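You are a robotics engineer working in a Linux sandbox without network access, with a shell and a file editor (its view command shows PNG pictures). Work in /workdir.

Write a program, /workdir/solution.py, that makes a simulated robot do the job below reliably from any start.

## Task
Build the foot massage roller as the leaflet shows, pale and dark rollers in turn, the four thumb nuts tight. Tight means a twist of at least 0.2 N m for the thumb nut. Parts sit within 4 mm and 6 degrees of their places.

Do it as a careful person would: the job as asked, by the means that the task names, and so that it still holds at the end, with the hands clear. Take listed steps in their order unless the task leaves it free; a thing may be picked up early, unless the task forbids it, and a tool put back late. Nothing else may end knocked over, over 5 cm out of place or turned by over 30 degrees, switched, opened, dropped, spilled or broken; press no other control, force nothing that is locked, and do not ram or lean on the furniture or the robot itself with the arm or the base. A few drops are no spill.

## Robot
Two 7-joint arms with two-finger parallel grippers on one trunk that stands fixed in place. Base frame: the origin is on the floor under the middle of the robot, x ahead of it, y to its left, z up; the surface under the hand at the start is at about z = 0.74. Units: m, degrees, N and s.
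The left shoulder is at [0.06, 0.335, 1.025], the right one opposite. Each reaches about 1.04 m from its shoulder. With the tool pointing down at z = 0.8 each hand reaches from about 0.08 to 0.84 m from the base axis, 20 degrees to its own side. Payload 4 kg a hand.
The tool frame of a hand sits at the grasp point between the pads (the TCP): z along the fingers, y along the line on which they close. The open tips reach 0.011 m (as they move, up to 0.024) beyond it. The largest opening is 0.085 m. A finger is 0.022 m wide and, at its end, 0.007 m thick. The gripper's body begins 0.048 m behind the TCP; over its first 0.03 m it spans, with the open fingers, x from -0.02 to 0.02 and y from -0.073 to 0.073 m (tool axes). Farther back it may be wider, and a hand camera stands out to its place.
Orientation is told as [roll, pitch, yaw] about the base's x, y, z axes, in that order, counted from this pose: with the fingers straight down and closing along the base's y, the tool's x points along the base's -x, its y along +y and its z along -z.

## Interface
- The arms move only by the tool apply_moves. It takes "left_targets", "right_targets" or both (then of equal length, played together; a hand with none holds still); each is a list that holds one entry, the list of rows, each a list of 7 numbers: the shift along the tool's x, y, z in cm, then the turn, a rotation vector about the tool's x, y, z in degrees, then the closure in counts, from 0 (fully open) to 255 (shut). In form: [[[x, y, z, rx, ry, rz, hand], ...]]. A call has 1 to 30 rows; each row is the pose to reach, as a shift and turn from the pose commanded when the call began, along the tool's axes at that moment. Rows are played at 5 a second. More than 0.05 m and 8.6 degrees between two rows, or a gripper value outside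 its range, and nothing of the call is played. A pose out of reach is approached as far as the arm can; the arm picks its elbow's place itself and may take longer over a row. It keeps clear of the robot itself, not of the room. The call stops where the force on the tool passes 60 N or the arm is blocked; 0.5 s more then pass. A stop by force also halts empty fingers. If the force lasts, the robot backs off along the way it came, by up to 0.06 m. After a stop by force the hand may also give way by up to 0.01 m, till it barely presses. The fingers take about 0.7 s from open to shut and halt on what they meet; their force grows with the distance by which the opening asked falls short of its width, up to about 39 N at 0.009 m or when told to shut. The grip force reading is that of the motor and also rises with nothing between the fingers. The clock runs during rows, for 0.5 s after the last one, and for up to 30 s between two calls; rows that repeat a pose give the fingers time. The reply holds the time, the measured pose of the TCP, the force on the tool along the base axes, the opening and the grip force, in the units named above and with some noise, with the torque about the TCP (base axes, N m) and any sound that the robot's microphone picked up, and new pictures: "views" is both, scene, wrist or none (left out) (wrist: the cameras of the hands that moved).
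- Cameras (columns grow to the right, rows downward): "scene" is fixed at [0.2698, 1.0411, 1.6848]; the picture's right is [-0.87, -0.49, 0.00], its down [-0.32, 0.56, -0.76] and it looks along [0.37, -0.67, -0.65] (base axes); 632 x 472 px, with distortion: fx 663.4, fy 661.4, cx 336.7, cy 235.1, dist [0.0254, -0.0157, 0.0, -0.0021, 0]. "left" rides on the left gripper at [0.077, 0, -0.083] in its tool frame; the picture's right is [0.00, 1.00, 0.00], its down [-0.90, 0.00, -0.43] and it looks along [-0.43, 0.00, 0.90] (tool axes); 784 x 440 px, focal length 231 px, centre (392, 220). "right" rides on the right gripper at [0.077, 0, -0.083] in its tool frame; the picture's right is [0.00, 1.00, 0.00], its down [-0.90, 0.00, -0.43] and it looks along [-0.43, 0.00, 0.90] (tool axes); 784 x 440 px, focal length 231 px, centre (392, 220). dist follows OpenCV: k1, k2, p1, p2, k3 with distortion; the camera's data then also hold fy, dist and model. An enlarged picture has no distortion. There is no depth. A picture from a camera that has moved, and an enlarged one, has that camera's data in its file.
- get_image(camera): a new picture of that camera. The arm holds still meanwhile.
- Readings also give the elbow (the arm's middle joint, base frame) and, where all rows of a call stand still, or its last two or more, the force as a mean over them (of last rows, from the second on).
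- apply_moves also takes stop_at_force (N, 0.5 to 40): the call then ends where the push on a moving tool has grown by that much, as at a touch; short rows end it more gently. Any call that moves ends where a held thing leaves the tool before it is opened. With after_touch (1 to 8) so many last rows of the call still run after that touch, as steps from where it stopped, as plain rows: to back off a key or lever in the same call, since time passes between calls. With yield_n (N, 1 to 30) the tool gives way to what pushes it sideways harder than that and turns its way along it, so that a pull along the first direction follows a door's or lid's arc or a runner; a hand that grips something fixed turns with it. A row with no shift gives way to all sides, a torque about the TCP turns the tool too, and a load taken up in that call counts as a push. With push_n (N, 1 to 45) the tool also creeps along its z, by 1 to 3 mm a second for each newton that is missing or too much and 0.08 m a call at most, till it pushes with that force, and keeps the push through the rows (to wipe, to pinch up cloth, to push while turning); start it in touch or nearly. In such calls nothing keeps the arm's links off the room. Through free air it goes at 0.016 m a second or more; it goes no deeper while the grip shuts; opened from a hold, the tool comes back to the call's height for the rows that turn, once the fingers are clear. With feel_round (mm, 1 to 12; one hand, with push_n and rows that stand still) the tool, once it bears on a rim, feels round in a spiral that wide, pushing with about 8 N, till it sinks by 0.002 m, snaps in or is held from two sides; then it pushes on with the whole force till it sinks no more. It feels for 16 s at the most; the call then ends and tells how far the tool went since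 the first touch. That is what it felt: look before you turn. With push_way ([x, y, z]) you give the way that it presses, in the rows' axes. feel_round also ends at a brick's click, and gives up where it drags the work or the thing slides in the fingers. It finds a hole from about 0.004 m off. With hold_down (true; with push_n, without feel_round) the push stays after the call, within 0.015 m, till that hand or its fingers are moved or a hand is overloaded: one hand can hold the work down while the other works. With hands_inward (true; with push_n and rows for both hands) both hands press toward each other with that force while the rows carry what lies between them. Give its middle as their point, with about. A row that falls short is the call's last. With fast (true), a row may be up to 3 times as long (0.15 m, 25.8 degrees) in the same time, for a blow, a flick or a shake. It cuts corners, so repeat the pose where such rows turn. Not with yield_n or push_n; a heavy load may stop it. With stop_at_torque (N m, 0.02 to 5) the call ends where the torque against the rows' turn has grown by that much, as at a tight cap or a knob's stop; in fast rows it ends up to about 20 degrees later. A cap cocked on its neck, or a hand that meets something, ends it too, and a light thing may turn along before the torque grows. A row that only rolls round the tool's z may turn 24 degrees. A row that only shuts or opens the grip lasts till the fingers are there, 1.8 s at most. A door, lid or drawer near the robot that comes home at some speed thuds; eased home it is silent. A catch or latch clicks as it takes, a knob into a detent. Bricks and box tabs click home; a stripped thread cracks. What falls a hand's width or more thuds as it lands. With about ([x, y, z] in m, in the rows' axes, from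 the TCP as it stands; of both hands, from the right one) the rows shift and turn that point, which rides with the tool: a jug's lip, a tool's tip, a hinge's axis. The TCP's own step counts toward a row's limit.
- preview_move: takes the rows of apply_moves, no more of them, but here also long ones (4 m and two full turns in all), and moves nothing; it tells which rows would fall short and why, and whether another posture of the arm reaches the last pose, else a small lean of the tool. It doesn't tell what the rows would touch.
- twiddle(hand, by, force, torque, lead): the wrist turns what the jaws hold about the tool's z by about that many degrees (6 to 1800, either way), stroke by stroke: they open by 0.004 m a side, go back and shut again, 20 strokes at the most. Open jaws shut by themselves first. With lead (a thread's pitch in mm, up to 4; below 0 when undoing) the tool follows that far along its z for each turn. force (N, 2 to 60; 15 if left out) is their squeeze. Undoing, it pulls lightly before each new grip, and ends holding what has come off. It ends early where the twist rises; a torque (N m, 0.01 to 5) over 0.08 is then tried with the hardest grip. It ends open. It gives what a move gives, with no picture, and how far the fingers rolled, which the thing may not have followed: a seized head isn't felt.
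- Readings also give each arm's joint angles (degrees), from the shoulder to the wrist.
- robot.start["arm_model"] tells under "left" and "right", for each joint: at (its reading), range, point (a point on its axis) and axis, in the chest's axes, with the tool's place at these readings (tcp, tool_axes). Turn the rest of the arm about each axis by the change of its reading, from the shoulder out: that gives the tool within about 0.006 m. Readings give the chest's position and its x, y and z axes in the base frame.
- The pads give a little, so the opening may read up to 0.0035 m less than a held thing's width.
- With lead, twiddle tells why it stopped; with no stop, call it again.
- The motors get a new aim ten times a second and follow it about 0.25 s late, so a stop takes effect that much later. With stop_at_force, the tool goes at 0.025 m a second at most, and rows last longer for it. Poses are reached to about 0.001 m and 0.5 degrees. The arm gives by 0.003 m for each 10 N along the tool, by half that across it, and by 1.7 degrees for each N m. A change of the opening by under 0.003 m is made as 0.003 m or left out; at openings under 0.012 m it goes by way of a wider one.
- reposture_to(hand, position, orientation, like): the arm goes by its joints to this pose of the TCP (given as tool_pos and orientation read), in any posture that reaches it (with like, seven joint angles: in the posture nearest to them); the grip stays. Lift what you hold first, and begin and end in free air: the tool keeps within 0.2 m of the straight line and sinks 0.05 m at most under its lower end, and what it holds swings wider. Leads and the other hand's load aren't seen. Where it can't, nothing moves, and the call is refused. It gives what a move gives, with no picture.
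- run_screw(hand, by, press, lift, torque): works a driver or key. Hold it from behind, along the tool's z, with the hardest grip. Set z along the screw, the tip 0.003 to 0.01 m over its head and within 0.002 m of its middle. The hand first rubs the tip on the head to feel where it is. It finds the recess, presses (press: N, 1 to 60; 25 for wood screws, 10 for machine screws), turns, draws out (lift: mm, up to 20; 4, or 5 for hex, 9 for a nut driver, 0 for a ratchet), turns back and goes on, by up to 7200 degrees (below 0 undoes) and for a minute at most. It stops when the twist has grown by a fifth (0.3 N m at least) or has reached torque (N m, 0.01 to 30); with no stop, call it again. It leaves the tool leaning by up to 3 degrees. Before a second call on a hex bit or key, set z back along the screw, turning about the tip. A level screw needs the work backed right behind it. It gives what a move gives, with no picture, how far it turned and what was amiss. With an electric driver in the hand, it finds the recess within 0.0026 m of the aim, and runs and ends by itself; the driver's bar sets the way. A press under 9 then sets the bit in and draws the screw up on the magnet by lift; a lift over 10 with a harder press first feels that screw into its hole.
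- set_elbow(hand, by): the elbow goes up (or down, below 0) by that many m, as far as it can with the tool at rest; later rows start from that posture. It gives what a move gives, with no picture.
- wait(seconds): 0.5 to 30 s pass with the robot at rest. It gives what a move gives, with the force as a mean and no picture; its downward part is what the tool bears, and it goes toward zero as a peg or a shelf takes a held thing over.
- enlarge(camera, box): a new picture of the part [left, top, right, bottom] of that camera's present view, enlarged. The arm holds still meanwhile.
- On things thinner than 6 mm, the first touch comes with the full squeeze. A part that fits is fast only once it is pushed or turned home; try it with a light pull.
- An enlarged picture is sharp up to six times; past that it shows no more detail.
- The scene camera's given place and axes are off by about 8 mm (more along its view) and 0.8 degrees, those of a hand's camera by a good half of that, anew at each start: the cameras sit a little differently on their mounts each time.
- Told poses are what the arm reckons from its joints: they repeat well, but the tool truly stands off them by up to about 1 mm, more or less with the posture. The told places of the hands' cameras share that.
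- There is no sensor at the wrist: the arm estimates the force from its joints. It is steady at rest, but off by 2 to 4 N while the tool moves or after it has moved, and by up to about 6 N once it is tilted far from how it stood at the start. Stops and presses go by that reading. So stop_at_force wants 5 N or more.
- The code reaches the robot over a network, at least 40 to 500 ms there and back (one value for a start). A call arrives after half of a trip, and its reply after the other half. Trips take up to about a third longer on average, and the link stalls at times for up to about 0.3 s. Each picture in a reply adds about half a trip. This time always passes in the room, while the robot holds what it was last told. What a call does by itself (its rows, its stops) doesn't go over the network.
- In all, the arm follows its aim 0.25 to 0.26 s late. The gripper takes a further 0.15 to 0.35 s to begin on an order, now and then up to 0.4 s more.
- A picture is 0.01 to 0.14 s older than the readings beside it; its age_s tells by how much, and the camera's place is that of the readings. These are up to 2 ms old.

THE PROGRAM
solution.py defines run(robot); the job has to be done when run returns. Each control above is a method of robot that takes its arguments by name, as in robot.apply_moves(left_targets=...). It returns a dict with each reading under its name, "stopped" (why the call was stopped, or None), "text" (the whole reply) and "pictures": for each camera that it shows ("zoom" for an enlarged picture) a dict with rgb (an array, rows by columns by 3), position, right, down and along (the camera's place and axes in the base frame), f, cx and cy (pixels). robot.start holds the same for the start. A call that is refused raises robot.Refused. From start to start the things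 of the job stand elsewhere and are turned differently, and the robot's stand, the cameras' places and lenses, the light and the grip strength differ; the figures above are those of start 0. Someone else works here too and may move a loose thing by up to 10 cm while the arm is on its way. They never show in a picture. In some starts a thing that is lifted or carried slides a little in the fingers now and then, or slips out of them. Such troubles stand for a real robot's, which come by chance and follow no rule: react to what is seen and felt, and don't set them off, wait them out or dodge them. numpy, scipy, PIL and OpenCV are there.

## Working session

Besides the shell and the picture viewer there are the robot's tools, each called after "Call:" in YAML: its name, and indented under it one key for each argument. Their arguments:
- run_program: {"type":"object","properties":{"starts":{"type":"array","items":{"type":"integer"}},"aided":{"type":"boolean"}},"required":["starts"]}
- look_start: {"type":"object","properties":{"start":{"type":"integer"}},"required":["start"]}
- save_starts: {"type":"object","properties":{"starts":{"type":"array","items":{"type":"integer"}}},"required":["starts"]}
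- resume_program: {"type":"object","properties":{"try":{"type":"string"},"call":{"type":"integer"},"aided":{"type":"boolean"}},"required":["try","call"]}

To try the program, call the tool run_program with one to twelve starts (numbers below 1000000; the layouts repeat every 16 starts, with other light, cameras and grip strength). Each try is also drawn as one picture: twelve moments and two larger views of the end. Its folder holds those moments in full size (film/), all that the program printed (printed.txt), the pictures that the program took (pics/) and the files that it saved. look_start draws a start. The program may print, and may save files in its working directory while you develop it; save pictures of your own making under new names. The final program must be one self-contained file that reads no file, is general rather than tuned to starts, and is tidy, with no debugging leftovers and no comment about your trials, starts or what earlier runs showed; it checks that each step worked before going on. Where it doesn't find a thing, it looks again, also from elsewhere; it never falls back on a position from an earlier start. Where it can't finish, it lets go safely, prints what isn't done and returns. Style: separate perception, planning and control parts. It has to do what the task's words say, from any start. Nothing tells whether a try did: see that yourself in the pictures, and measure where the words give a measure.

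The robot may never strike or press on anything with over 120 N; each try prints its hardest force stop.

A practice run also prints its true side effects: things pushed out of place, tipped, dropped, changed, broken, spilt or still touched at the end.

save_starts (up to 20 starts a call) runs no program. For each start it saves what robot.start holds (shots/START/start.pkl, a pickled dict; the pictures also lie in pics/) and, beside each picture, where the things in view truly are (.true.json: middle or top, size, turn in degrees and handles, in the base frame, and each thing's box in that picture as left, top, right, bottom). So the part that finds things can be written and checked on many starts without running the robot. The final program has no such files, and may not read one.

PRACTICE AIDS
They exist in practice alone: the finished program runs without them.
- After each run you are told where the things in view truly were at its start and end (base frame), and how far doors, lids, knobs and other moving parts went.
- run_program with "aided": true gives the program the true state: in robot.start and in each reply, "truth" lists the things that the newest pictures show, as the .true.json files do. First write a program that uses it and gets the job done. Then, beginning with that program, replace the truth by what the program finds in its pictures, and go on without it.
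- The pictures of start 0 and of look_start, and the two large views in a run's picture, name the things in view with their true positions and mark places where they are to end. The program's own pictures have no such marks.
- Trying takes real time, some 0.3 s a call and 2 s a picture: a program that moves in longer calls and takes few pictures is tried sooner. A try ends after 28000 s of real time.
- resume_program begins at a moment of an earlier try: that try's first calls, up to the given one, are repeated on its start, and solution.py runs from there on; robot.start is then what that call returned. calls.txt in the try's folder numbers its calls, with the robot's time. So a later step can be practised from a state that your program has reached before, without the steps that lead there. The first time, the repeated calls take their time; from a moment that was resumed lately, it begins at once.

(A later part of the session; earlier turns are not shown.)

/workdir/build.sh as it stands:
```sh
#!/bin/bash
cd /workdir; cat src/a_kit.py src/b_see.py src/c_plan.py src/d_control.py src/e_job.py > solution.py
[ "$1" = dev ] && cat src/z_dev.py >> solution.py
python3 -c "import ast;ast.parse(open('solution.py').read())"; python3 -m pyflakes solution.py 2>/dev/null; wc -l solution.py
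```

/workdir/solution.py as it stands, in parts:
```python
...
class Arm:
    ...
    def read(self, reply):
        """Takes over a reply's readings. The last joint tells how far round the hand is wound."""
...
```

Call:
run_program:
  starts: [202,203,204,205,206,207,208,209,210,211,212,213]
  aided: true

```text
start 202: the program ran to its end; ended at 1788 s after 615 calls; force stops 0; side effects: none; picture: runs/039_start202/film.png
truly, at the start (base frame, m): roller base middle [0.738, 0.033, 0.775], turned -82.0 degrees; notched bar middle [0.74, 0.247, 0.755], turned -11.0 degrees; top rail middle [0.722, 0.389, 0.746], turned 0.0 degrees; notched bar middle [0.719, 0.324, 0.755], turned 4.0 degrees; top rail middle [0.75, 0.459, 0.746], turned -13.0 degrees; ribbed roller middle [0.781, -0.17, 0.762], turned -93.0 degrees; studded roller middle [0.773, -0.32, 0.762], turned -93.0 degrees; ribbed roller middle [0.778, -0.22, 0.762], turned -93.0 degrees; studded roller middle [0.77, -0.37, 0.762], turned -93.0 degrees; ribbed roller middle [0.775, -0.27, 0.762], turned -93.0 degrees; thumb nut middle [0.575, 0.161, 0.747], turned 169.0 degrees; thumb nut middle [0.597, 0.063, 0.747], turned -175.0 degrees; thumb nut middle [0.6, 0.01, 0.747], turned -179.0 degrees; thumb nut middle [0.549, 0.044, 0.747], turned -175.0 degrees; roller rest middle [0.775, -0.27, 0.746], turned -93.0 degrees
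truly, at the end (base frame, m): roller base middle [0.658, 0.028, 0.775], turned -91.0 degrees; notched bar middle [0.718, 0.027, 0.773], turned -91.0 degrees; top rail middle [0.718, 0.028, 0.794], turned -91.0 degrees; notched bar middle [0.598, 0.029, 0.773], turned -91.0 degrees; top rail middle [0.598, 0.03, 0.794], turned -91.0 degrees; ribbed roller middle [0.66, 0.128, 0.782], turned -92.0 degrees; studded roller middle [0.659, 0.078, 0.782], turned -91.0 degrees; ribbed roller middle [0.658, 0.028, 0.782], turned -91.0 degrees; studded roller middle [0.658, -0.022, 0.782], turned -91.0 degrees; ribbed roller middle [0.657, -0.072, 0.782], turned -92.0 degrees; thumb nut middle [0.72, 0.155, 0.807], turned 99.0 degrees; thumb nut middle [0.6, 0.157, 0.807], turned 102.0 degrees; thumb nut middle [0.716, -0.101, 0.807], turned -142.0 degrees; thumb nut middle [0.596, -0.099, 0.807], turned -111.0 degrees; roller rest middle [0.775, -0.27, 0.746], turned -93.0 degrees
The foot massage roller is built.
clock 1788 calls 615 cpu 48

start 203: the program ran to its end; ended at 2178 s after 878 calls; force stops 0; side effects: none; picture: runs/039_start203/film.png
truly, at the start (base frame, m): roller base middle [0.78, 0.067, 0.775], turned -84.0 degrees; notched bar middle [0.741, 0.266, 0.755], turned 2.0 degrees; top rail middle [0.742, 0.38, 0.746], turned -2.0 degrees; notched bar middle [0.697, 0.315, 0.755], turned 0.0 degrees; top rail middle [0.805, 0.443, 0.746], turned -7.0 degrees; ribbed roller middle [0.714, -0.157, 0.762], turned -120.0 degrees; studded roller middle [0.64, -0.287, 0.762], turned -120.0 degrees; ribbed roller middle [0.69, -0.2, 0.762], turned -120.0 degrees; studded roller middle [0.616, -0.33, 0.762], turned -120.0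 degrees; ribbed roller middle [0.665, -0.243, 0.762], turned -120.0 degrees; thumb nut middle [0.577, 0.164, 0.747], turned -158.0 degrees; thumb nut middle [0.607, 0.089, 0.747], turned -155.0 degrees; thumb nut middle [0.662, 0.048, 0.747], turned 176.0 degrees; thumb nut middle [0.579, 0.003, 0.747], turned 169.0 degrees; roller rest middle [0.665, -0.243, 0.746], turned -120.0 degrees
truly, at the end (base frame, m): roller base middle [0.638, 0.069, 0.775], turned -90.0 degrees; notched bar middle [0.699, 0.07, 0.773], turned -90.0 degrees; top rail middle [0.699, 0.068, 0.794], turned -90.0 degrees; notched bar middle [0.578, 0.068, 0.773], turned -90.0 degrees; top rail middle [0.578, 0.068, 0.794], turned -90.0 degrees; ribbed roller middle [0.638, 0.169, 0.782], turned -89.0 degrees; studded roller middle [0.638, 0.119, 0.782], turned -89.0 degrees; ribbed roller middle [0.638, 0.069, 0.782], turned -89.0 degrees; studded roller middle [0.638, 0.019, 0.782], turned -90.0 degrees; ribbed roller middle [0.638, -0.031, 0.782], turned -89.0 degrees; thumb nut middle [0.698, 0.197, 0.807], turned 178.0 degrees; thumb nut middle [0.579, -0.059, 0.807], turned -152.0 degrees; thumb nut middle [0.578, 0.197, 0.807], turned 107.0 degrees; thumb nut middle [0.699, -0.059, 0.807], turned 170.0 degrees; roller rest middle [0.665, -0.243, 0.746], turned -120.0 degrees
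far bar: the bar part slipped out
far right nut: the nut part is not where it was
The foot massage roller is built.
clock 2178 calls 878 cpu 56

start 204: the program ran to its end; ended at 1904 s after 625 calls; force stops 0; side effects: none; picture: runs/039_start204/film.png
truly, at the start (base frame, m): roller base middle [0.758, 0.054, 0.775], turned -85.0 degrees; notched bar middle [0.778, 0.274, 0.755], turned -1.0 degrees; top rail middle [0.836, 0.384, 0.746], turned -3.0 degrees; notched bar middle [0.686, 0.324, 0.755], turned -1.0 degrees; top rail middle [0.715, 0.483, 0.746], turned -14.0 degrees; ribbed roller middle [0.717, -0.216, 0.762], turned -115.0 degrees; studded roller middle [0.653, -0.352, 0.762], turned -115.0 degrees; ribbed roller middle [0.696, -0.262, 0.762], turned -115.0 degrees; studded roller middle [0.632, -0.397, 0.762], turned -115.0 degrees; ribbed roller middle [0.674, -0.307, 0.762], turned -115.0 degrees; thumb nut middle [0.592, 0.13, 0.747], turned -162.0 degrees; thumb nut middle [0.569, 0.043, 0.747], turned -175.0 degrees; thumb nut middle [0.632, 0.018, 0.747], turned 174.0 degrees; thumb nut middle [0.572, -0.032, 0.747], turned 155.0 degrees; roller rest middle [0.674, -0.307, 0.746], turned -115.0 degrees
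truly, at the end (base frame, m): roller base middle [0.659, 0.031, 0.775], turned -91.0 degrees; notched bar middle [0.72, 0.032, 0.773], turned -91.0 degrees; top rail middle [0.72, 0.032, 0.794], turned -91.0 degrees; notched bar middle [0.6, 0.033, 0.773], turned -91.0 degrees; top rail middle [0.6, 0.031, 0.794], turned -90.0 degrees; ribbed roller middle [0.661, 0.132, 0.782], turned -91.0 degrees; studded roller middle [0.659, -0.018, 0.782], turned -91.0 degrees; ribbed roller middle [0.659, 0.032, 0.782], turned -91.0 degrees; studded roller middle [0.66, 0.082, 0.782], turned -91.0 degrees; ribbed roller middle [0.658, -0.068, 0.782], turned -90.0 degrees; thumb nut middle [0.721, 0.159, 0.807], turned 107.0 degrees; thumb nut middle [0.601, 0.16, 0.807], turned 97.0 degrees; thumb nut middle [0.718, -0.097, 0.807], turned -174.0 degrees; thumb nut middle [0.598, -0.096, 0.807], turned -176.0 degrees; roller rest middle [0.674, -0.307, 0.746], turned -115.0 degrees
The foot massage roller is built.
clock 1904 calls 625 cpu 49

start 205: the program ran to its end; ended at 1716 s after 668 calls; force stops 0; side effects: none; picture: runs/039_start205/film.png
truly, at the start (base frame, m): roller base middle [0.76, 0.051, 0.775], turned -97.0 degrees; notched bar middle [0.725, 0.246, 0.755], turned 1.0 degrees; top rail middle [0.698, 0.383, 0.746], turned 0.0 degrees; notched bar middle [0.794, 0.325, 0.755], turned 2.0 degrees; top rail middle [0.67, 0.473, 0.746], turned 5.0 degrees; ribbed roller middle [0.686, -0.177, 0.762], turned -69.0 degrees; studded roller middle [0.739, -0.317, 0.762], turned -69.0 degrees; ribbed roller middle [0.704, -0.224, 0.762], turned -69.0 degrees; studded roller middle [0.757, -0.364, 0.762], turned -69.0 degrees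; ribbed roller middle [0.722, -0.271, 0.762], turned -69.0 degrees; thumb nut middle [0.547, 0.097, 0.747], turned 152.0 degrees; thumb nut middle [0.607, 0.082, 0.747], turned -154.0 degrees; thumb nut middle [0.609, 0.031, 0.747], turned 169.0 degrees; thumb nut middle [0.616, -0.067, 0.747], turned 167.0 degrees; roller rest middle [0.722, -0.271, 0.746], turned -69.0 degrees
truly, at the end (base frame, m): roller base middle [0.66, 0.03, 0.775], turned -90.0 degrees; notched bar middle [0.72, 0.03, 0.773], turned -90.0 degrees; top rail middle [0.721, 0.03, 0.794], turned -90.0 degrees; notched bar middle [0.6, 0.029, 0.773], turned -90.0 degrees; top rail middle [0.601, 0.03, 0.794], turned -90.0 degrees; ribbed roller middle [0.66, 0.13, 0.782], turned -90.0 degrees; studded roller middle [0.66, 0.08, 0.782], turned -90.0 degrees; ribbed roller middle [0.66, 0.03, 0.782], turned -89.0 degrees; studded roller middle [0.661, -0.02, 0.782], turned -90.0 degrees; ribbed roller middle [0.66, -0.07, 0.782], turned -89.0 degrees; thumb nut middle [0.599, 0.158, 0.807], turned 52.0 degrees; thumb nut middle [0.719, 0.158, 0.807], turned 88.0 degrees; thumb nut middle [0.601, -0.098, 0.807], turned -100.0 degrees; thumb nut middle [0.721, -0.098, 0.807], turned -161.0 degrees; roller rest middle [0.722, -0.271, 0.746], turned -69.0 degrees
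far bar: the nut part slipped out
far bar: the nut part is not where it was
far rail: the far rail does not sit in its place
The foot massage roller is built.
clock 1716 calls 668 cpu 58

start 206: the program ran to its end; ended at 1756 s after 627 calls; force stops 0; side effects: none; picture: runs/039_start206/film.png
truly, at the start (base frame, m): roller base middle [0.727, 0.048, 0.775], turned -89.0 degrees; notched bar middle [0.723, 0.232, 0.755], turned -4.0 degrees; top rail middle [0.713, 0.381, 0.746], turned 5.0 degrees; notched bar middle [0.752, 0.304, 0.755], turned 8.0 degrees; top rail middle [0.784, 0.449, 0.746], turned 3.0 degrees; ribbed roller middle [0.777, -0.202, 0.762], turned -122.0 degrees; studded roller middle [0.698, -0.329, 0.762], turned -122.0 degrees; ribbed roller middle [0.751, -0.244, 0.762], turned -122.0 degrees; studded roller middle [0.671, -0.371, 0.762], turned -122.0 degrees; ribbed roller middle [0.724, -0.287, 0.762], turned -122.0 degrees; thumb nut middle [0.582, 0.148, 0.747], turned 156.0 degrees; thumb nut middle [0.583, 0.089, 0.747], turned -167.0 degrees; thumb nut middle [0.592, 0.041, 0.747], turned 161.0 degrees; thumb nut middle [0.611, -0.071, 0.747], turned 156.0 degrees
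truly, at the end (base frame, m): roller base middle [0.659, 0.029, 0.775], turned -91.0 degrees; notched bar middle [0.72, 0.028, 0.773], turned -91.0 degrees; top rail middle [0.72, 0.027, 0.794], turned -91.0 degrees; top rail middle [0.6, 0.029, 0.794], turned -91.0 degrees; ribbed roller middle [0.661, 0.129, 0.782], turned -91.0 degrees; studded roller middle [0.661, 0.079, 0.782], turned -91.0 degrees; ribbed roller middle [0.659, 0.028, 0.782], turned -91.0 degrees; ribbed roller middle [0.659, -0.071, 0.782], turned -90.0 degrees; thumb nut middle [0.721, 0.156, 0.807], turned 121.0 degrees; thumb nut middle [0.601, 0.158, 0.807], turned 105.0 degrees; thumb nut middle [0.597, -0.098, 0.807], turned -109.0 degrees; thumb nut middle [0.717, -0.1, 0.807], turned -167.0 degrees; roller rest middle [0.724, -0.287, 0.746], turned -122.0 degrees
far left nut: the nut part slipped out
The foot massage roller is built.
clock 1756 calls 627 cpu 51

start 207: the program ran to its end; ended at 1911 s after 851 calls; force stops 0; side effects: none; picture: runs/039_start207/film.png
truly, at the start (base frame, m): roller base middle [0.798, 0.05, 0.775], turned -84.0 degrees; notched bar middle [0.753, 0.267, 0.755], turned 4.0 degrees; top rail middle [0.736, 0.384, 0.746], turned -2.0 degrees; notched bar middle [0.73, 0.336, 0.755], turned 0.0 degrees; top rail middle [0.683, 0.456, 0.746], turned -12.0 degrees; ribbed roller middle [0.603, -0.171, 0.762], turned -60.0 degrees; studded roller middle [0.679, -0.3, 0.762], turned -60.0 degrees; ribbed roller middle [0.628, -0.214, 0.762], turned -60.0 degrees; studded roller middle [0.704, -0.343, 0.762], turned -60.0 degrees; ribbed roller middle [0.654, -0.257, 0.762], turned -60.0 degrees; thumb nut middle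 [0.611, 0.198, 0.747], turned 147.0 degrees; thumb nut middle [0.671, 0.08, 0.747], turned 174.0 degrees; thumb nut middle [0.603, 0.004, 0.747], turned -164.0 degrees; thumb nut middle [0.646, -0.066, 0.747], turned 158.0 degrees; roller rest middle [0.654, -0.257, 0.746], turned -60.0 degrees
truly, at the end (base frame, m): roller base middle [0.652, 0.049, 0.775], turned -91.0 degrees; notched bar middle [0.713, 0.048, 0.773], turned -91.0 degrees; top rail middle [0.712, 0.047, 0.794], turned -91.0 degrees; top rail middle [0.592, 0.049, 0.794], turned -91.0 degrees; ribbed roller middle [0.653, 0.149, 0.782], turned -92.0 degrees; studded roller middle [0.653, 0.099, 0.782], turned -91.0 degrees; ribbed roller middle [0.652, 0.049, 0.782], turned -91.0 degrees; thumb nut middle [0.713, 0.176, 0.807], turned 88.0 degrees; thumb nut middle [0.593, 0.177, 0.807], turned 85.0 degrees; roller rest middle [0.654, -0.257, 0.746], turned -59.0 degrees
The foot massage roller is built.
clock 1911 calls 851 cpu 50

start 208: the program ran to its end; ended at 1640 s after 618 calls; force stops 0; side effects: none; picture: runs/039_start208/film.png
truly, at the start (base frame, m): roller base middle [0.767, 0.057, 0.775], turned -82.0 degrees; notched bar middle [0.675, 0.272, 0.755], turned -2.0 degrees; top rail middle [0.735, 0.387, 0.746], turned 1.0 degrees; notched bar middle [0.678, 0.333, 0.755], turned -1.0 degrees; top rail middle [0.72, 0.475, 0.746], turned -10.0 degrees; ribbed roller middle [0.714, -0.171, 0.762], turned -68.0 degrees; studded roller middle [0.771, -0.31, 0.762], turned -68.0 degrees; ribbed roller middle [0.733, -0.217, 0.762], turned -68.0 degrees; studded roller middle [0.789, -0.356, 0.762], turned -68.0 degrees; ribbed roller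 middle [0.752, -0.264, 0.762], turned -68.0 degrees; thumb nut middle [0.594, 0.151, 0.747], turned -168.0 degrees; thumb nut middle [0.632, 0.067, 0.747], turned 177.0 degrees; thumb nut middle [0.604, 0.01, 0.747], turned -162.0 degrees; thumb nut middle [0.545, 0.075, 0.747], turned -159.0 degrees
truly, at the end (base frame, m): roller base middle [0.651, 0.05, 0.775], turned -90.0 degrees; notched bar middle [0.711, 0.051, 0.773], turned -90.0 degrees; top rail middle [0.711, 0.05, 0.794], turned -90.0 degrees; top rail middle [0.591, 0.05, 0.794], turned -90.0 degrees; ribbed roller middle [0.65, 0.15, 0.782], turned -89.0 degrees; studded roller middle [0.651, 0.1, 0.782], turned -90.0 degrees; ribbed roller middle [0.65, 0.05, 0.782], turned -89.0 degrees; thumb nut middle [0.711, 0.178, 0.807], turned 120.0 degrees; thumb nut middle [0.591, 0.178, 0.807], turned 81.0 degrees; roller rest middle [0.752, -0.264, 0.746], turned -68.0 degrees
The foot massage roller is built.
clock 1640 calls 618 cpu 48

start 209: the program ran to its end; ended at 1691 s after 618 calls; force stops 0; side effects: none; picture: runs/039_start209/film.png
truly, at the start (base frame, m): roller base middle [0.77, 0.065, 0.775], turned -100.0 degrees; notched bar middle [0.73, 0.262, 0.755], turned 1.0 degrees; top rail middle [0.767, 0.387, 0.746], turned 0.0 degrees; notched bar middle [0.773, 0.32, 0.755], turned 3.0 degrees; top rail middle [0.693, 0.471, 0.746], turned 2.0 degrees; ribbed roller middle [0.633, -0.151, 0.762], turned -65.0 degrees; studded roller middle [0.695, -0.287, 0.762], turned -65.0 degrees; ribbed roller middle [0.653, -0.196, 0.762], turned -65.0 degrees; studded roller middle [0.716, -0.332, 0.762], turned -65.0 degrees; ribbed roller middle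 [0.674, -0.242, 0.762], turned -65.0 degrees; thumb nut middle [0.605, 0.198, 0.747], turned 163.0 degrees; thumb nut middle [0.611, 0.126, 0.747], turned -179.0 degrees; thumb nut middle [0.591, 0.064, 0.747], turned 148.0 degrees; thumb nut middle [0.586, -0.04, 0.747], turned 176.0 degrees; roller rest middle [0.674, -0.242, 0.746], turned -65.0 degrees
truly, at the end (base frame, m): roller base middle [0.64, 0.07, 0.775], turned -90.0 degrees; notched bar middle [0.701, 0.07, 0.773], turned -90.0 degrees; top rail middle [0.701, 0.07, 0.794], turned -90.0 degrees; notched bar middle [0.58, 0.071, 0.773], turned -90.0 degrees; top rail middle [0.58, 0.07, 0.794], turned -90.0 degrees; ribbed roller middle [0.641, 0.17, 0.782], turned -91.0 degrees; studded roller middle [0.641, 0.12, 0.782], turned -91.0 degrees; ribbed roller middle [0.641, 0.07, 0.782], turned -90.0 degrees; studded roller middle [0.641, 0.02, 0.782], turned -91.0 degrees; ribbed roller middle [0.64, -0.03, 0.782], turned -90.0 degrees; thumb nut middle [0.581, 0.198, 0.807], turned 141.0 degrees; thumb nut middle [0.701, 0.198, 0.807], turned 142.0 degrees; thumb nut middle [0.699, -0.058, 0.807], turned 138.0 degrees; thumb nut middle [0.579, -0.058, 0.807], turned 178.0 degrees; roller rest middle [0.674, -0.242, 0.746], turned -65.0 degrees
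far rail: the rail part slipped out
The foot massage roller is built.
clock 1691 calls 618 cpu 51

start 210: the program ran to its end; ended at 1855 s after 640 calls; force stops 0; side effects: none; picture: runs/039_start210/film.png
truly, at the start (base frame, m): roller base middle [0.801, 0.067, 0.775], turned -93.0 degrees; notched bar middle [0.715, 0.252, 0.755], turned 3.0 degrees; top rail middle [0.783, 0.382, 0.746], turned -1.0 degrees; notched bar middle [0.709, 0.316, 0.755], turned -7.0 degrees; top rail middle [0.745, 0.483, 0.746], turned -1.0 degrees; ribbed roller middle [0.752, -0.159, 0.762], turned -89.0 degrees; studded roller middle [0.755, -0.309, 0.762], turned -89.0 degrees; ribbed roller middle [0.753, -0.209, 0.762], turned -89.0 degrees; studded roller middle [0.756, -0.359, 0.762], turned -89.0 degrees; ribbed roller middle [0.754, -0.259, 0.762], turned -89.0 degrees; thumb nut middle [0.668, 0.07, 0.747], turned -172.0 degrees; thumb nut middle [0.676, -0.025, 0.747], turned 175.0 degrees; thumb nut middle [0.616, 0.018, 0.747], turned 154.0 degrees; thumb nut middle [0.612, -0.054, 0.747], turned -148.0 degrees; roller rest middle [0.754, -0.259, 0.746], turned -89.0 degrees
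truly, at the end (base frame, m): roller base middle [0.645, 0.045, 0.775], turned -91.0 degrees; notched bar middle [0.706, 0.045, 0.773], turned -91.0 degrees; top rail middle [0.706, 0.045, 0.794], turned -91.0 degrees; notched bar middle [0.585, 0.046, 0.773], turned -91.0 degrees; top rail middle [0.585, 0.046, 0.794], turned -90.0 degrees; ribbed roller middle [0.647, 0.146, 0.782], turned -90.0 degrees; studded roller middle [0.646, 0.096, 0.782], turned -91.0 degrees; ribbed roller middle [0.646, 0.046, 0.782], turned -91.0 degrees; studded roller middle [0.646, -0.004, 0.782], turned -91.0 degrees; ribbed roller middle [0.645, -0.054, 0.782], turned -90.0 degrees; thumb nut middle [0.706, 0.173, 0.807], turned 102.0 degrees; thumb nut middle [0.704, -0.083, 0.807], turned -169.0 degrees; thumb nut middle [0.586, 0.174, 0.807], turned 6.0 degrees; thumb nut middle [0.584, -0.082, 0.807], turned -119.0 degrees; roller rest middle [0.754, -0.259, 0.746], turned -89.0 degrees
far rail: the far rail does not sit in its place
The foot massage roller is built.
clock 1854 calls 640 cpu 52

start 211: the program ran to its end; ended at 1936 s after 631 calls; force stops 0; side effects: none; picture: runs/039_start211/film.png
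truly, at the start (base frame, m): roller base middle [0.759, 0.071, 0.775], turned -97.0 degrees; notched bar middle [0.704, 0.268, 0.755], turned 4.0 degrees; top rail middle [0.738, 0.372, 0.746], turned 2.0 degrees; notched bar middle [0.73, 0.315, 0.755], turned 0.0 degrees; top rail middle [0.678, 0.437, 0.746], turned 8.0 degrees; ribbed roller middle [0.694, -0.156, 0.762], turned -88.0 degrees; studded roller middle [0.699, -0.305, 0.762], turned -88.0 degrees; ribbed roller middle [0.696, -0.205, 0.762], turned -88.0 degrees; studded roller middle [0.7, -0.355, 0.762], turned -88.0 degrees; ribbed roller middle [0.697, -0.255, 0.762], turned -88.0 degrees; thumb nut middle [0.565, 0.129, 0.747], turned 149.0 degrees; thumb nut middle [0.617, 0.139, 0.747], turned -159.0 degrees; thumb nut middle [0.604, 0.03, 0.747], turned 157.0 degrees; thumb nut middle [0.61, -0.029, 0.747], turned -168.0 degrees; roller rest middle [0.697, -0.255, 0.746], turned -88.0 degrees
truly, at the end (base frame, m): roller base middle [0.651, 0.05, 0.775], turned -90.0 degrees; notched bar middle [0.711, 0.05, 0.773], turned -90.0 degrees; top rail middle [0.711, 0.05, 0.794], turned -90.0 degrees; notched bar middle [0.591, 0.05, 0.773], turned -90.0 degrees; top rail middle [0.591, 0.049, 0.794], turned -90.0 degrees; ribbed roller middle [0.651, 0.15, 0.782], turned -90.0 degrees; studded roller middle [0.652, 0.1, 0.782], turned -91.0 degrees; ribbed roller middle [0.651, 0.05, 0.782], turned -90.0 degrees; studded roller middle [0.65, 0.0, 0.782], turned -90.0 degrees; ribbed roller middle [0.651, -0.05, 0.782], turned -90.0 degrees; thumb nut middle [0.59, 0.178, 0.807], turned 53.0 degrees; thumb nut middle [0.71, 0.178, 0.807], turned 128.0 degrees; thumb nut middle [0.591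, -0.078, 0.807], turned -170.0 degrees; thumb nut middle [0.711, -0.078, 0.807], turned -135.0 degrees; roller rest middle [0.697, -0.255, 0.746], turned -88.0 degrees
pale roller in notch 1: the pale part slipped out
The foot massage roller is built.
clock 1936 calls 631 cpu 52

start 212: the program ran to its end; ended at 1642 s after 618 calls; force stops 0; side effects: none; picture: runs/039_start212/film.png
truly, at the start (base frame, m): roller base middle [0.761, 0.057, 0.775], turned -95.0 degrees; notched bar middle [0.68, 0.267, 0.755], turned 3.0 degrees; top rail middle [0.756, 0.387, 0.746], turned 1.0 degrees; notched bar middle [0.72, 0.318, 0.755], turned 2.0 degrees; top rail middle [0.75, 0.447, 0.746], turned 2.0 degrees; ribbed roller middle [0.665, -0.183, 0.762], turned -83.0 degrees; studded roller middle [0.684, -0.331, 0.762], turned -83.0 degrees; ribbed roller middle [0.671, -0.232, 0.762], turned -83.0 degrees; studded roller middle [0.69, -0.381, 0.762], turned -83.0 degrees; ribbed roller middle [0.677, -0.282, 0.762], turned -83.0 degrees; thumb nut middle [0.569, 0.061, 0.747], turned 171.0 degrees; thumb nut middle [0.631, 0.131, 0.747], turned -171.0 degrees; thumb nut middle [0.624, 0.017, 0.747], turned -176.0 degrees; thumb nut middle [0.628, -0.091, 0.747], turned 162.0 degrees; roller rest middle [0.677, -0.282, 0.746], turned -83.0 degrees
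truly, at the end (base frame, m): roller base middle [0.661, 0.031, 0.775], turned -90.0 degrees; notched bar middle [0.72, 0.032, 0.773], turned -90.0 degrees; top rail middle [0.72, 0.032, 0.794], turned -90.0 degrees; notched bar middle [0.6, 0.031, 0.773], turned -90.0 degrees; top rail middle [0.601, 0.031, 0.794], turned -90.0 degrees; ribbed roller middle [0.661, 0.131, 0.782], turned -90.0 degrees; studded roller middle [0.661, 0.082, 0.782], turned -90.0 degrees; ribbed roller middle [0.66, 0.031, 0.782], turned -89.0 degrees; studded roller middle [0.661, -0.018, 0.782], turned -90.0 degrees; ribbed roller middle [0.66, -0.068, 0.782], turned -90.0 degrees; thumb nut middle [0.6, 0.159, 0.807], turned 99.0 degrees; thumb nut middle [0.72, 0.159, 0.807], turned 98.0 degrees; thumb nut middle [0.601, -0.097, 0.807], turned -138.0 degrees; thumb nut middle [0.721, -0.097, 0.807], turned 159.0 degrees; roller rest middle [0.677, -0.282, 0.746], turned -83.0 degrees
far bar: the nut part is not where it was
near left nut: the nut part slipped out
The foot massage roller is built.
clock 1642 calls 618 cpu 58

start 213: the program ran to its end; ended at 1818 s after 727 calls; force stops 0; side effects: none; picture: runs/039_start213/film.png
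truly, at the start (base frame, m): roller base middle [0.795, 0.071, 0.775], turned -102.0 degrees; notched bar middle [0.75, 0.263, 0.755], turned 1.0 degrees; top rail middle [0.77, 0.366, 0.746], turned 2.0 degrees; notched bar middle [0.703, 0.306, 0.755], turned 0.0 degrees; top rail middle [0.736, 0.453, 0.746], turned 11.0 degrees; ribbed roller middle [0.708, -0.159, 0.762], turned -75.0 degrees; studded roller middle [0.746, -0.304, 0.762], turned -75.0 degrees; ribbed roller middle [0.721, -0.207, 0.762], turned -75.0 degrees; studded roller middle [0.759, -0.352, 0.762], turned -75.0 degrees; ribbed roller middle [0.733, -0.256, 0.762], turned -75.0 degrees; thumb nut middle [0.626, 0.203, 0.747], turned 156.0 degrees; thumb nut middle [0.643, 0.134, 0.747], turned -163.0 degrees; thumb nut middle [0.608, 0.019, 0.747], turned -163.0 degrees; thumb nut middle [0.563, 0.078, 0.747], turned 164.0 degrees; roller rest middle [0.733, -0.256, 0.746], turned -75.0 degrees
truly, at the end (base frame, m): roller base middle [0.648, 0.052, 0.775], turned -90.0 degrees; notched bar middle [0.708, 0.052, 0.773], turned -90.0 degrees; top rail middle [0.707, 0.052, 0.794], turned -90.0 degrees; notched bar middle [0.588, 0.052, 0.773], turned -90.0 degrees; top rail middle [0.588, 0.051, 0.794], turned -90.0 degrees; ribbed roller middle [0.648, 0.152, 0.782], turned -90.0 degrees; studded roller middle [0.648, 0.102, 0.782], turned -90.0 degrees; ribbed roller middle [0.648, 0.052, 0.782], turned -90.0 degrees; studded roller middle [0.648, 0.001, 0.782], turned -90.0 degrees; ribbed roller middle [0.648, -0.048, 0.782], turned -91.0 degrees; thumb nut middle [0.588, -0.076, 0.807], turned 167.0 degrees; thumb nut middle [0.708, 0.18, 0.807], turned 110.0 degrees; thumb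 nut middle [0.708, -0.076, 0.807], turned -132.0 degrees; thumb nut middle [0.588, 0.18, 0.807], turned 78.0 degrees; roller rest middle [0.733, -0.256, 0.746], turned -75.0 degrees
far bar: the bar part slipped out
near bar: the bar part is not where it was
far left nut: the nut part slipped out
far left nut: the nut part slipped out
The foot massage roller is built.
clock 1818 calls 727 cpu 62
```

```bash
cd /workdir && for s in 205 210; do echo == $s; awk '/fill far rail/{c++} c>=1{print} /fill near rail/{exit}' runs/039_start$s/log.txt | cut -c1-190 | head -60; done
```

```text
== 205
#245 t466 fill far rail
#249 t478   inspect base ok [661.1  30.6 750. ] tilt 0.0 sup 1.00 moved [-0.6  0.4  0. ] px 0.8 err[1.1 0.6 0. ] dyaw 0.1 truetilt 0
#249 t478 pick rail[697.9 383.3 746. ] -0 Grasp(side=1, grip=Grip(pitch=25.0, rise=0.002, offset=0.022), yaw=np.float64(179.96086950353137), pitch=25.0, shift=0.0, spare=0.014)
#250 t482   pick rail ok [697.4 383.1 746. ] tilt 0.0 sup 1.00 moved [-0.5 -0.3 -0. ] px 0.7 err[-0.6  0.1 -0. ] dyaw -0.1 truetilt 0
#251 t484   pick rail ok [697.4 383.3 746. ] tilt 0.0 sup 1.00 moved [-0.   0.2 -0. ] px 0.3 err[-0.6  0.3 -0. ] dyaw -0.1 truetilt 0
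#252 t486     apply_m {'stop_at_force': 12} z 0.7689 F [0.4, 0.7, 1.2] gap 0.0364 
#252 t486   pick rail ok [697.3 383.3 746. ] tilt 0.0 sup 1.00 moved [-0.1 -0.  -0. ] px 0.2 err[-0.7  0.3 -0. ] dyaw -0.1 truetilt 0
#255 t488    settle [-0.7 -0.4 -0.3] 0.05
#256 t489   pick rail ok [697.4 383.2 746. ] tilt 0.0 sup 0.88 moved [ 0.2 -0.   0. ] px 0.3 err[-0.6  0.2 -0. ] dyaw -0.1 truetilt 0
#258 t494   check_load rail ok [721.2  31.3 837.1] tilt 0.5 sup 0.79 moved [0.4 0.  0.8] px 0.6 err[0.2 0.3 1.1] dyaw -0.1 truetilt 0
#259 t496   check_load rail ok [720.8  29.7 821.5] tilt 0.9 sup 0.79 moved [ 0.4 -0.1  1.4] px 0.5 err[-0.2  0.7  1.5] dyaw 0.4 truetilt 0
#262 t498    settle [-0.1 -0.6 -0.1] -0.25
#263 t501     apply_m {'stop_at_force': 9} z 0.8194 F [-0.7, 1.7, 2.0] gap 0.0221 stopped in row 8 (left hand): the force on the tool changed 
#264 t502     apply_m {'stop_at_force': 9} z 0.8193 F [-2.6, 3.6, 7.5] gap 0.0221 
#265 t506     apply_m {'push_n': 6} z 0.8193 F [-1.6, 3.4, 5.4] gap 0.0221 
#270 t515   inspect base ok [660.6  30.7 750. ] tilt 0.0 sup 1.00 moved [-0.2 -0.4 -0. ] px 0.5 err[0.6 0.7 0. ] dyaw 0.1 truetilt 0
#270 t515   seated rail ok [721.   32.2 799.1] tilt 1.7 sup 0.88 moved [-1.4  0.4  5.1] px 0.4 err[-0.   2.2  1.1] dyaw 0.1 truetilt 2
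#270 t515 recover the far rail does not sit in its place
#274 t524   find_base base ok [661.   30.6 750. ] tilt 0.0 sup 0.63 moved [ 0.1  0.4 -0. ] px 0.4 err[1.  0.6 0. ] dyaw 0.1 truetilt 0
#274 t524   review rail ok [721.4  30.5 798.1] tilt 1.7 sup 0.79 moved [0.2 0.3 4.1] px 0.6 err[0.4 0.5 0.1] dyaw 0.1 truetilt 2
#274 t524 fill far rail
#277 t531   inspect base ok [661.3  30.6 750. ] tilt 0.0 sup 0.98 moved [-0.   0.3 -0. ] px 0.2 err[1.3 0.6 0. ] dyaw 0.1 truetilt 0
#277 t531 pick rail[721.4  30.5 798.1] -90 Grasp(side=1, grip=Grip(pitch=25.0, rise=0.002, offset=0.022), yaw=np.float64(90.10600776146822), pitch=25.0, shift=0.0, spare=0.014)
#278 t533   pick rail ok [721.4  31.4 798.1] tilt 1.7 sup 0.85 moved [-1. -0.  0.] px 1.3 err[0.4 1.4 0.1] dyaw 0.1 truetilt 2
#279 t534   pick rail ok [721.8  31.2 798.1] tilt 1.7 sup 0.85 moved [0.3 0.4 0. ] px 0.4 err[0.8 1.2 0.1] dyaw -0.0 truetilt 2
#280 t536     apply_m {'stop_at_force': 12} z 0.8194 F [-1.3, 0.2, 1.0] gap 0.0367 
#280 t536   pick rail ok [721.4  31.5 798.1] tilt 1.7 sup 0.85 moved [-0.3 -0.3  0. ] px 0.6 err[0.4 1.5 0.1] dyaw 0.1 truetilt 2
#283 t538    settle [-0.4 -0.4 -0.6] 0.13
#284 t540   pick rail FAIL [721.6  31.9 798.1] tilt 1.7 sup 0.20 moved [-0.4  0.2  0. ] px 0.7 err[0.6 1.9 0.1] dyaw -0.1 truetilt 2
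#286 t543   check_load rail ok [721.   30.4 839.9] tilt 0.3 sup 0.81 moved [ 0.5 -0.1  0.3] px 1.1 err[-0.   0.4 -0.1] dyaw 0.2 truetilt 0
#287 t544   check_load rail ok [720.7  30.  821.4] tilt 0.6 sup 0.83 moved [ 0.6 -0.1  0.8] px 1.3 err[-0.3  1.   0.4] dyaw 0.2 truetilt 0
#290 t548    settle [-0.1  0.3 -0.4] 0.15
#291 t550     apply_m {'stop_at_force': 9} z 0.8233 F [1.2, 2.0, 0.4] gap 0.0221 stopped in row 8 (left hand): the force on the tool changed 
#292 t551     apply_m {'stop_at_force': 9} z 0.8162 F [-2.2, -0.1, 3.8] gap 0.0221 
#297 t559   inspect base ok [661.3  30.3 750. ] tilt 0.0 sup 0.97 moved [ 0.3 -0.  -0. ] px 0.4 err[1.3 0.3 0. ] dyaw 0.1 truetilt 0
#297 t559   seated rail ok [721.3  30.1 793.9] tilt 0.1 sup 0.85 moved [ 0.3  0.1 -0.1] px 0.5 err[ 0.3  0.1 -0.1] dyaw 0.2 truetilt 0
#297 t559 fill near rail
== 210
#225 t495 fill far rail
#229 t507   inspect base ok [650.9  50.5 750. ] tilt 0.0 sup 0.96 moved [0.6 0.3 0. ] px 0.7 err[ 0.9 -0.5  0. ] dyaw -0.2 truetilt 0
#229 t507 pick rail[781.9 381.7 746. ] -1 Grasp(side=1, grip=Grip(pitch=25.0, rise=0.002, offset=0.022), yaw=np.float64(179.22888830074191), pitch=25.0, shift=0.0, spare=0.014)
#230 t511   pick rail ok [781.8 381.9 746. ] tilt 0.0 sup 0.98 moved [-0.1  0.1  0. ] px 0.2 err[-1.2 -0.1 -0. ] dyaw 0.2 truetilt 0
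#231 t513   pick rail ok [781.6 381.7 746. ] tilt 0.0 sup 1.00 moved [-0.2 -0.2  0. ] px 0.4 err[-1.4 -0.3 -0. ] dyaw 0.2 truetilt 0
#232 t515     apply_m {'stop_at_force': 12} z 0.7686 F [1.4, -0.2, 3.1] gap 0.0365 
#232 t515   pick rail ok [781.3 381.8 746. ] tilt 0.0 sup 1.00 moved [-0.2  0.1  0. ] px 0.5 err[-1.7 -0.2 -0. ] dyaw 0.2 truetilt 0
#235 t518    settle [-0.   0.4 -0.4] 0.30
#236 t519   pick rail ok [781.5 382.4 746. ] tilt 0.0 sup 1.00 moved [0.1 0.6 0. ] px 1.5 err[-1.5 -0.6 -0. ] dyaw 0.3 truetilt 0
#238 t525   check_load rail ok [710.2  49.9 838.8] tilt 1.6 sup 0.91 moved [ 0.3 -0.   3. ] px 0.5 err[ 0.2 -0.1  2.8] dyaw -0.3 truetilt 0
#239 t526   check_load rail ok [711.2  49.6 823.2] tilt 1.5 sup 0.91 moved [0.3 0.1 2.4] px 0.2 err[ 0.2 -0.4  2.2] dyaw -0.3 truetilt 0
#242 t530    settle [-0.6 -0.4 -0.3] -0.00
#243 t532     apply_m {'stop_at_force': 9} z 0.8197 F [-0.9, 1.1, 2.2] gap 0.0221 stopped in row 8 (left hand): the force on the tool changed 
#244 t533     apply_m {'stop_at_force': 9} z 0.8196 F [-3.5, 2.0, 9.1] gap 0.0221 
#245 t538     apply_m {'push_n': 6} z 0.8196 F [-2.0, 1.1, 5.4] gap 0.0221 
#250 t547   inspect base ok [650.8  50.3 750. ] tilt 0.0 sup 0.92 moved [ 0.2 -0.1 -0. ] px 0.2 err[ 0.8 -0.7  0. ] dyaw -0.1 truetilt 0
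#250 t547   seated rail ok [710.6  51.4 798.2] tilt 1.8 sup 0.87 moved [-1.2 -0.2  4.2] px 1.2 err[-0.4  0.4  0.2] dyaw -0.1 truetilt 2
#250 t547 recover the far rail does not sit in its place
#254 t556   find_base base ok [651.1  50.3 750. ] tilt 0.0 sup 0.55 moved [ 0.   0.3 -0. ] px 0.9 err[ 1.1 -0.7  0. ] dyaw 0.3 truetilt 0
#254 t556   review rail ok [710.7  50.8 797.1] tilt 1.5 sup 0.78 moved [-0.5 -0.2  3.1] px 0.6 err[-0.3 -0.2 -0.9] dyaw -0.1 truetilt 2
#254 t556 fill far rail
#257 t564   inspect base ok [650.9  50.2 750. ] tilt 0.0 sup 0.88 moved [ 0.1 -0.2 -0. ] px 1.0 err[ 0.9 -0.8  0. ] dyaw -0.0 truetilt 0
#257 t564 pick rail[710.7  50.8 797.1] -90 Grasp(side=1, grip=Grip(pitch=25.0, rise=0.002, offset=0.022), yaw=np.float64(89.85778470571266), pitch=25.0, shift=0.0, spare=0.014)
#258 t565   pick rail ok [710.9  51.1 797.1] tilt 1.5 sup 0.92 moved [-0.3  0.2  0. ] px 0.5 err[-0.1  0.1 -0.9] dyaw -0.2 truetilt 2
#259 t567   pick rail ok [710.9  50.8 797.1] tilt 1.5 sup 0.90 moved [ 0.3 -0.   0. ] px 0.5 err[-0.1 -0.2 -0.9] dyaw -0.2 truetilt 2
#260 t569     apply_m {'stop_at_force': 12} z 0.8191 F [-0.2, 0.2, 1.8] gap 0.0368 
#260 t569   pick rail ok [710.7  50.8 797.1] tilt 1.5 sup 0.89 moved [ 0.1 -0.2  0. ] px 0.3 err[-0.3 -0.2 -0.9] dyaw -0.2 truetilt 2
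#263 t572    settle [ 0.2  0.  -0.1] -0.02
#264 t574   pick rail ok [711.1  51.1 797.1] tilt 1.5 sup 0.82 moved [-0.4  0.5  0. ] px 1.0 err[ 0.1  0.1 -0.9] dyaw -0.2 truetilt 2
#266 t576   check_load rail ok [710.8  49.6 841. ] tilt 1.1 sup 0.91 moved [ 0.1 -0.2  2.8] px 1.2 err[-0.2 -0.4  2. ] dyaw -0.2 truetilt 0
#267 t578   check_load rail ok [710.5  50.  824. ] tilt 1.1 sup 0.93 moved [ 0.2 -0.2  2.8] px 1.4 err[-0.5  0.   2. ] dyaw 0.3 truetilt 0
#270 t581    settle [ 0.4 -0.8 -0.4] 0.19
#271 t584     apply_m {'stop_at_force': 9} z 0.8207 F [-0.7, 0.9, 3.5] gap 0.0221 stopped in row 8 (left hand): the force on the tool changed 
#272 t585     apply_m {'stop_at_force': 9} z 0.8204 F [-2.6, 1.7, 10.3] gap 0.0221 
#273 t590     apply_m {'push_n': 6} z 0.8204 F [-1.1, 0.4, 5.7] gap 0.0221 
#278 t598   inspect base ok [651.   50.2 750. ] tilt 0.0 sup 0.88 moved [-0.   0.2  0. ] px 0.3 err[ 1.  -0.8  0. ] dyaw -0.0 truetilt 0
#278 t598   seated rail ok [710.4  50.4 794. ] tilt 0.2 sup 0.86 moved [-0.1 -0.6 -0. ] px 1.3 err[-0.6  0.4 -0. ] dyaw -0.1 truetilt 0
#278 t598 fill near rail
```

View /workdir/runs/039_start207/film.png

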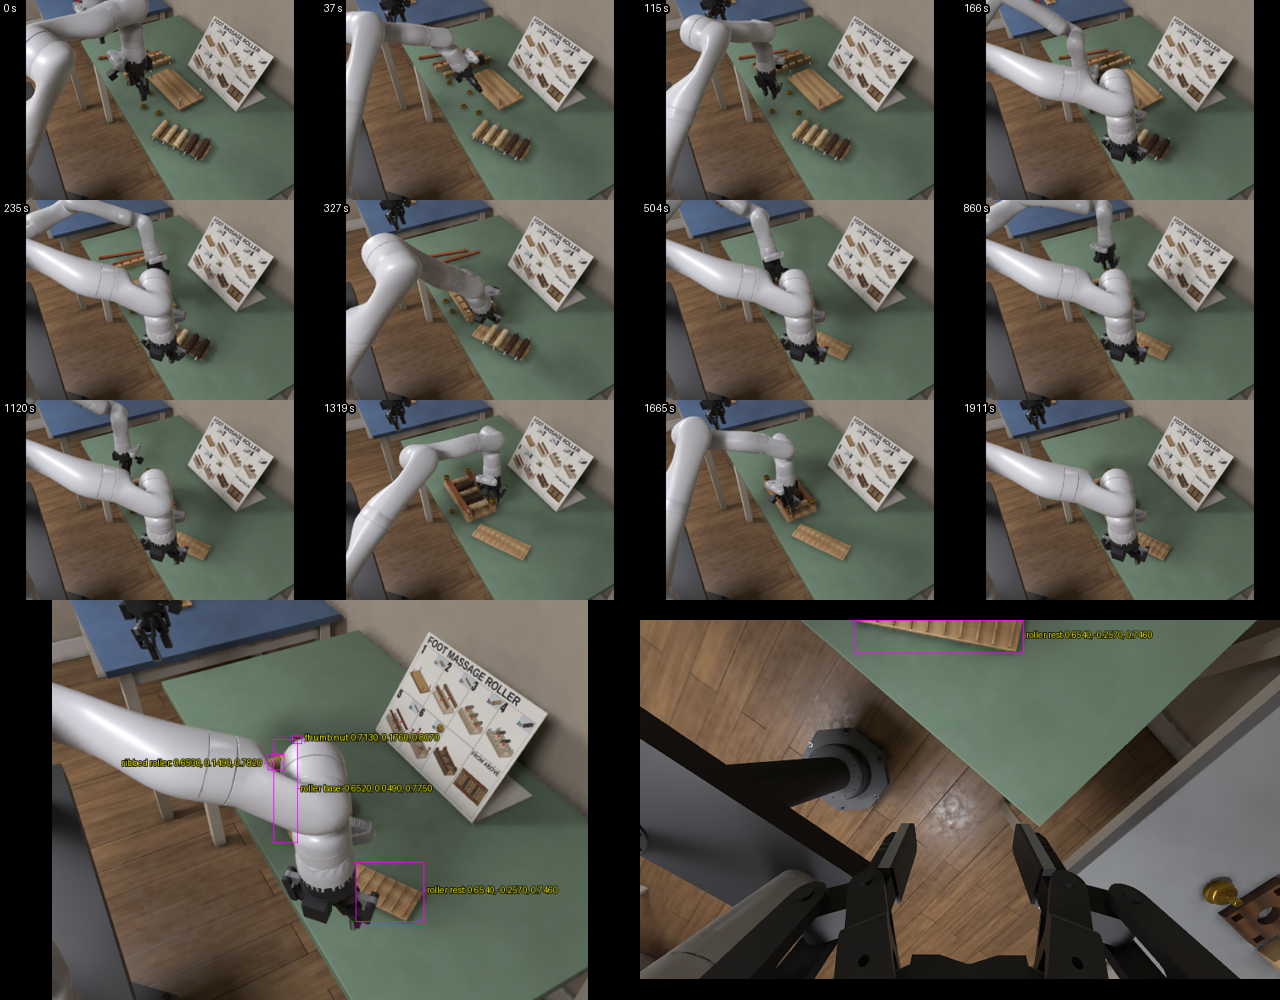

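```bash
cd /workdir && ./build.sh && python3 - <<'E'
import ast,re,collections
s=open('solution.py').read(); t=ast.parse(s)
defs=collections.Counter()
for n in ast.walk(t):
    if isinstance(n,(ast.FunctionDef,ast.ClassDef)): defs[n.name]+=1
for n in t.body:
    if isinstance(n,ast.Assign):
        for x in ast.walk(n.targets[0]):
            if isinstance(x,ast.Name): defs[x.id]+=1
for n in ast.walk(t):
    if isinstance(n,ast.Attribute) and isinstance(n.ctx,ast.Store): defs[n.attr]+=0
for d in defs:
    c=len(re.findall(r'\b'+d+r'\b',s))
    if c<=1 or c<=defs[d]: print('unused?',d,c)
# unused locals / args
for f in ast.walk(t):
    if isinstance(f,ast.FunctionDef):
        st={x.id for x in ast.walk(f) if isinstance(x,ast.Name) and isinstance(x.ctx,ast.Store)}|{a.arg for a in f.args.args}
        ld={x.id for x in ast.walk(f) if isinstance(x,ast.Name) and isinstance(x.ctx,ast.Load)}
        u=st-ld-{'_','self'}
        if u: print(f.name,u)
L=s.split('\n')
print(collections.Counter(min(len(l)//10*10,140) for l in L if len(l)>100))
for i,l in enumerate(L,1):
    if len(l)>120: print(i,len(l),l.strip()[:60])
E
```

```text
1650 solution.py
unused? run 1
Counter({100: 57, 110: 47, 120: 32, 130: 3})
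299 130 return [edge(z * UP + radius * radial, tangent, UP, radial, 
377 127 before, here, after, peak, clear = (a[np.arange(len(best)), 
439 123 like = cv2.GaussianBlur(likeness(kind, *view.tones(view.colo
464 121 layers = np.dstack([like, seen] + ([like * ribbing(views, gr
470 124 turned = cv2.remap(layers, ((places - grid[0, 0, :2]) / cell
576 122 return not any(part.overlaps(thing) or (thing.kind == part.k
598 122 borne = part.foot < TABLE + 0.013 or any(thing.kind != "nut"
640 131 """A pose of a TCP. The fingers lean by the pitch towards 'a
662 121 return Pose(self.point + share * (other.point - self.point),
672 122 slope = np.arccos((span ** 2 + FOREARM ** 2 - UPPER_ARM ** 2
795 123 return (part.kind == self.kind and part.posture == UPRIGHT a
796 125 and abs(part.top - wanted.top) < 0.004 and (self.kind == "nu
876 123 merit = min(room, 0.008) + 0.6 * spare - 0.03 * abs(shift) -
930 127 if not track(self.base, views, self.built() + [seat.part_on(
959 122 """Adds the missing parts that the views show within a radiu
992 123 way = min(step.spacing(thing) for step in base_path(self.bas
998 123 return min((goal for goal in goals if seats_within_reach(rep
1003 127 and (goal.spacing(part) < 0.015 or min(step.spacing(part) fo
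1007 124 """Yields places on the table, nearest first, where one hand
1016 129 grid = grid[(np.min([thing.distance(grid) for thing in other
1067 128 reply[f"{self.name}_{name}"] for name in ("tool_pos", "orien
1157 125 """Turns a nut on with the hardest grip, and tells whether i
1188 125 return View(self.camera, self.reply["pictures"][self.name], 
1193 121 return replace(self.held, centre=self.pose.point + self.axes
1202 131 pose = Pose(target.centre, yaw, round(self.pose.pitch / 5) *
1297 125 views = [arm.look_from(viewpoint(np.clip(place[0] + dx, 0.56
1372 125 """The nearest free spot where an arm can lay its load for a
1491 121 shifts = [[-0.12, 0.02 * outward[1], 0.0], [-0.08, -0.09 * o
1521 126 track(base, [view], others, RESTING, 0.003) and np.linalg.no
1525 125 """Presses the held part into its seat, then feels for it, o
1587 121 """Runs a nut down its stud until it stands fast in several 
```

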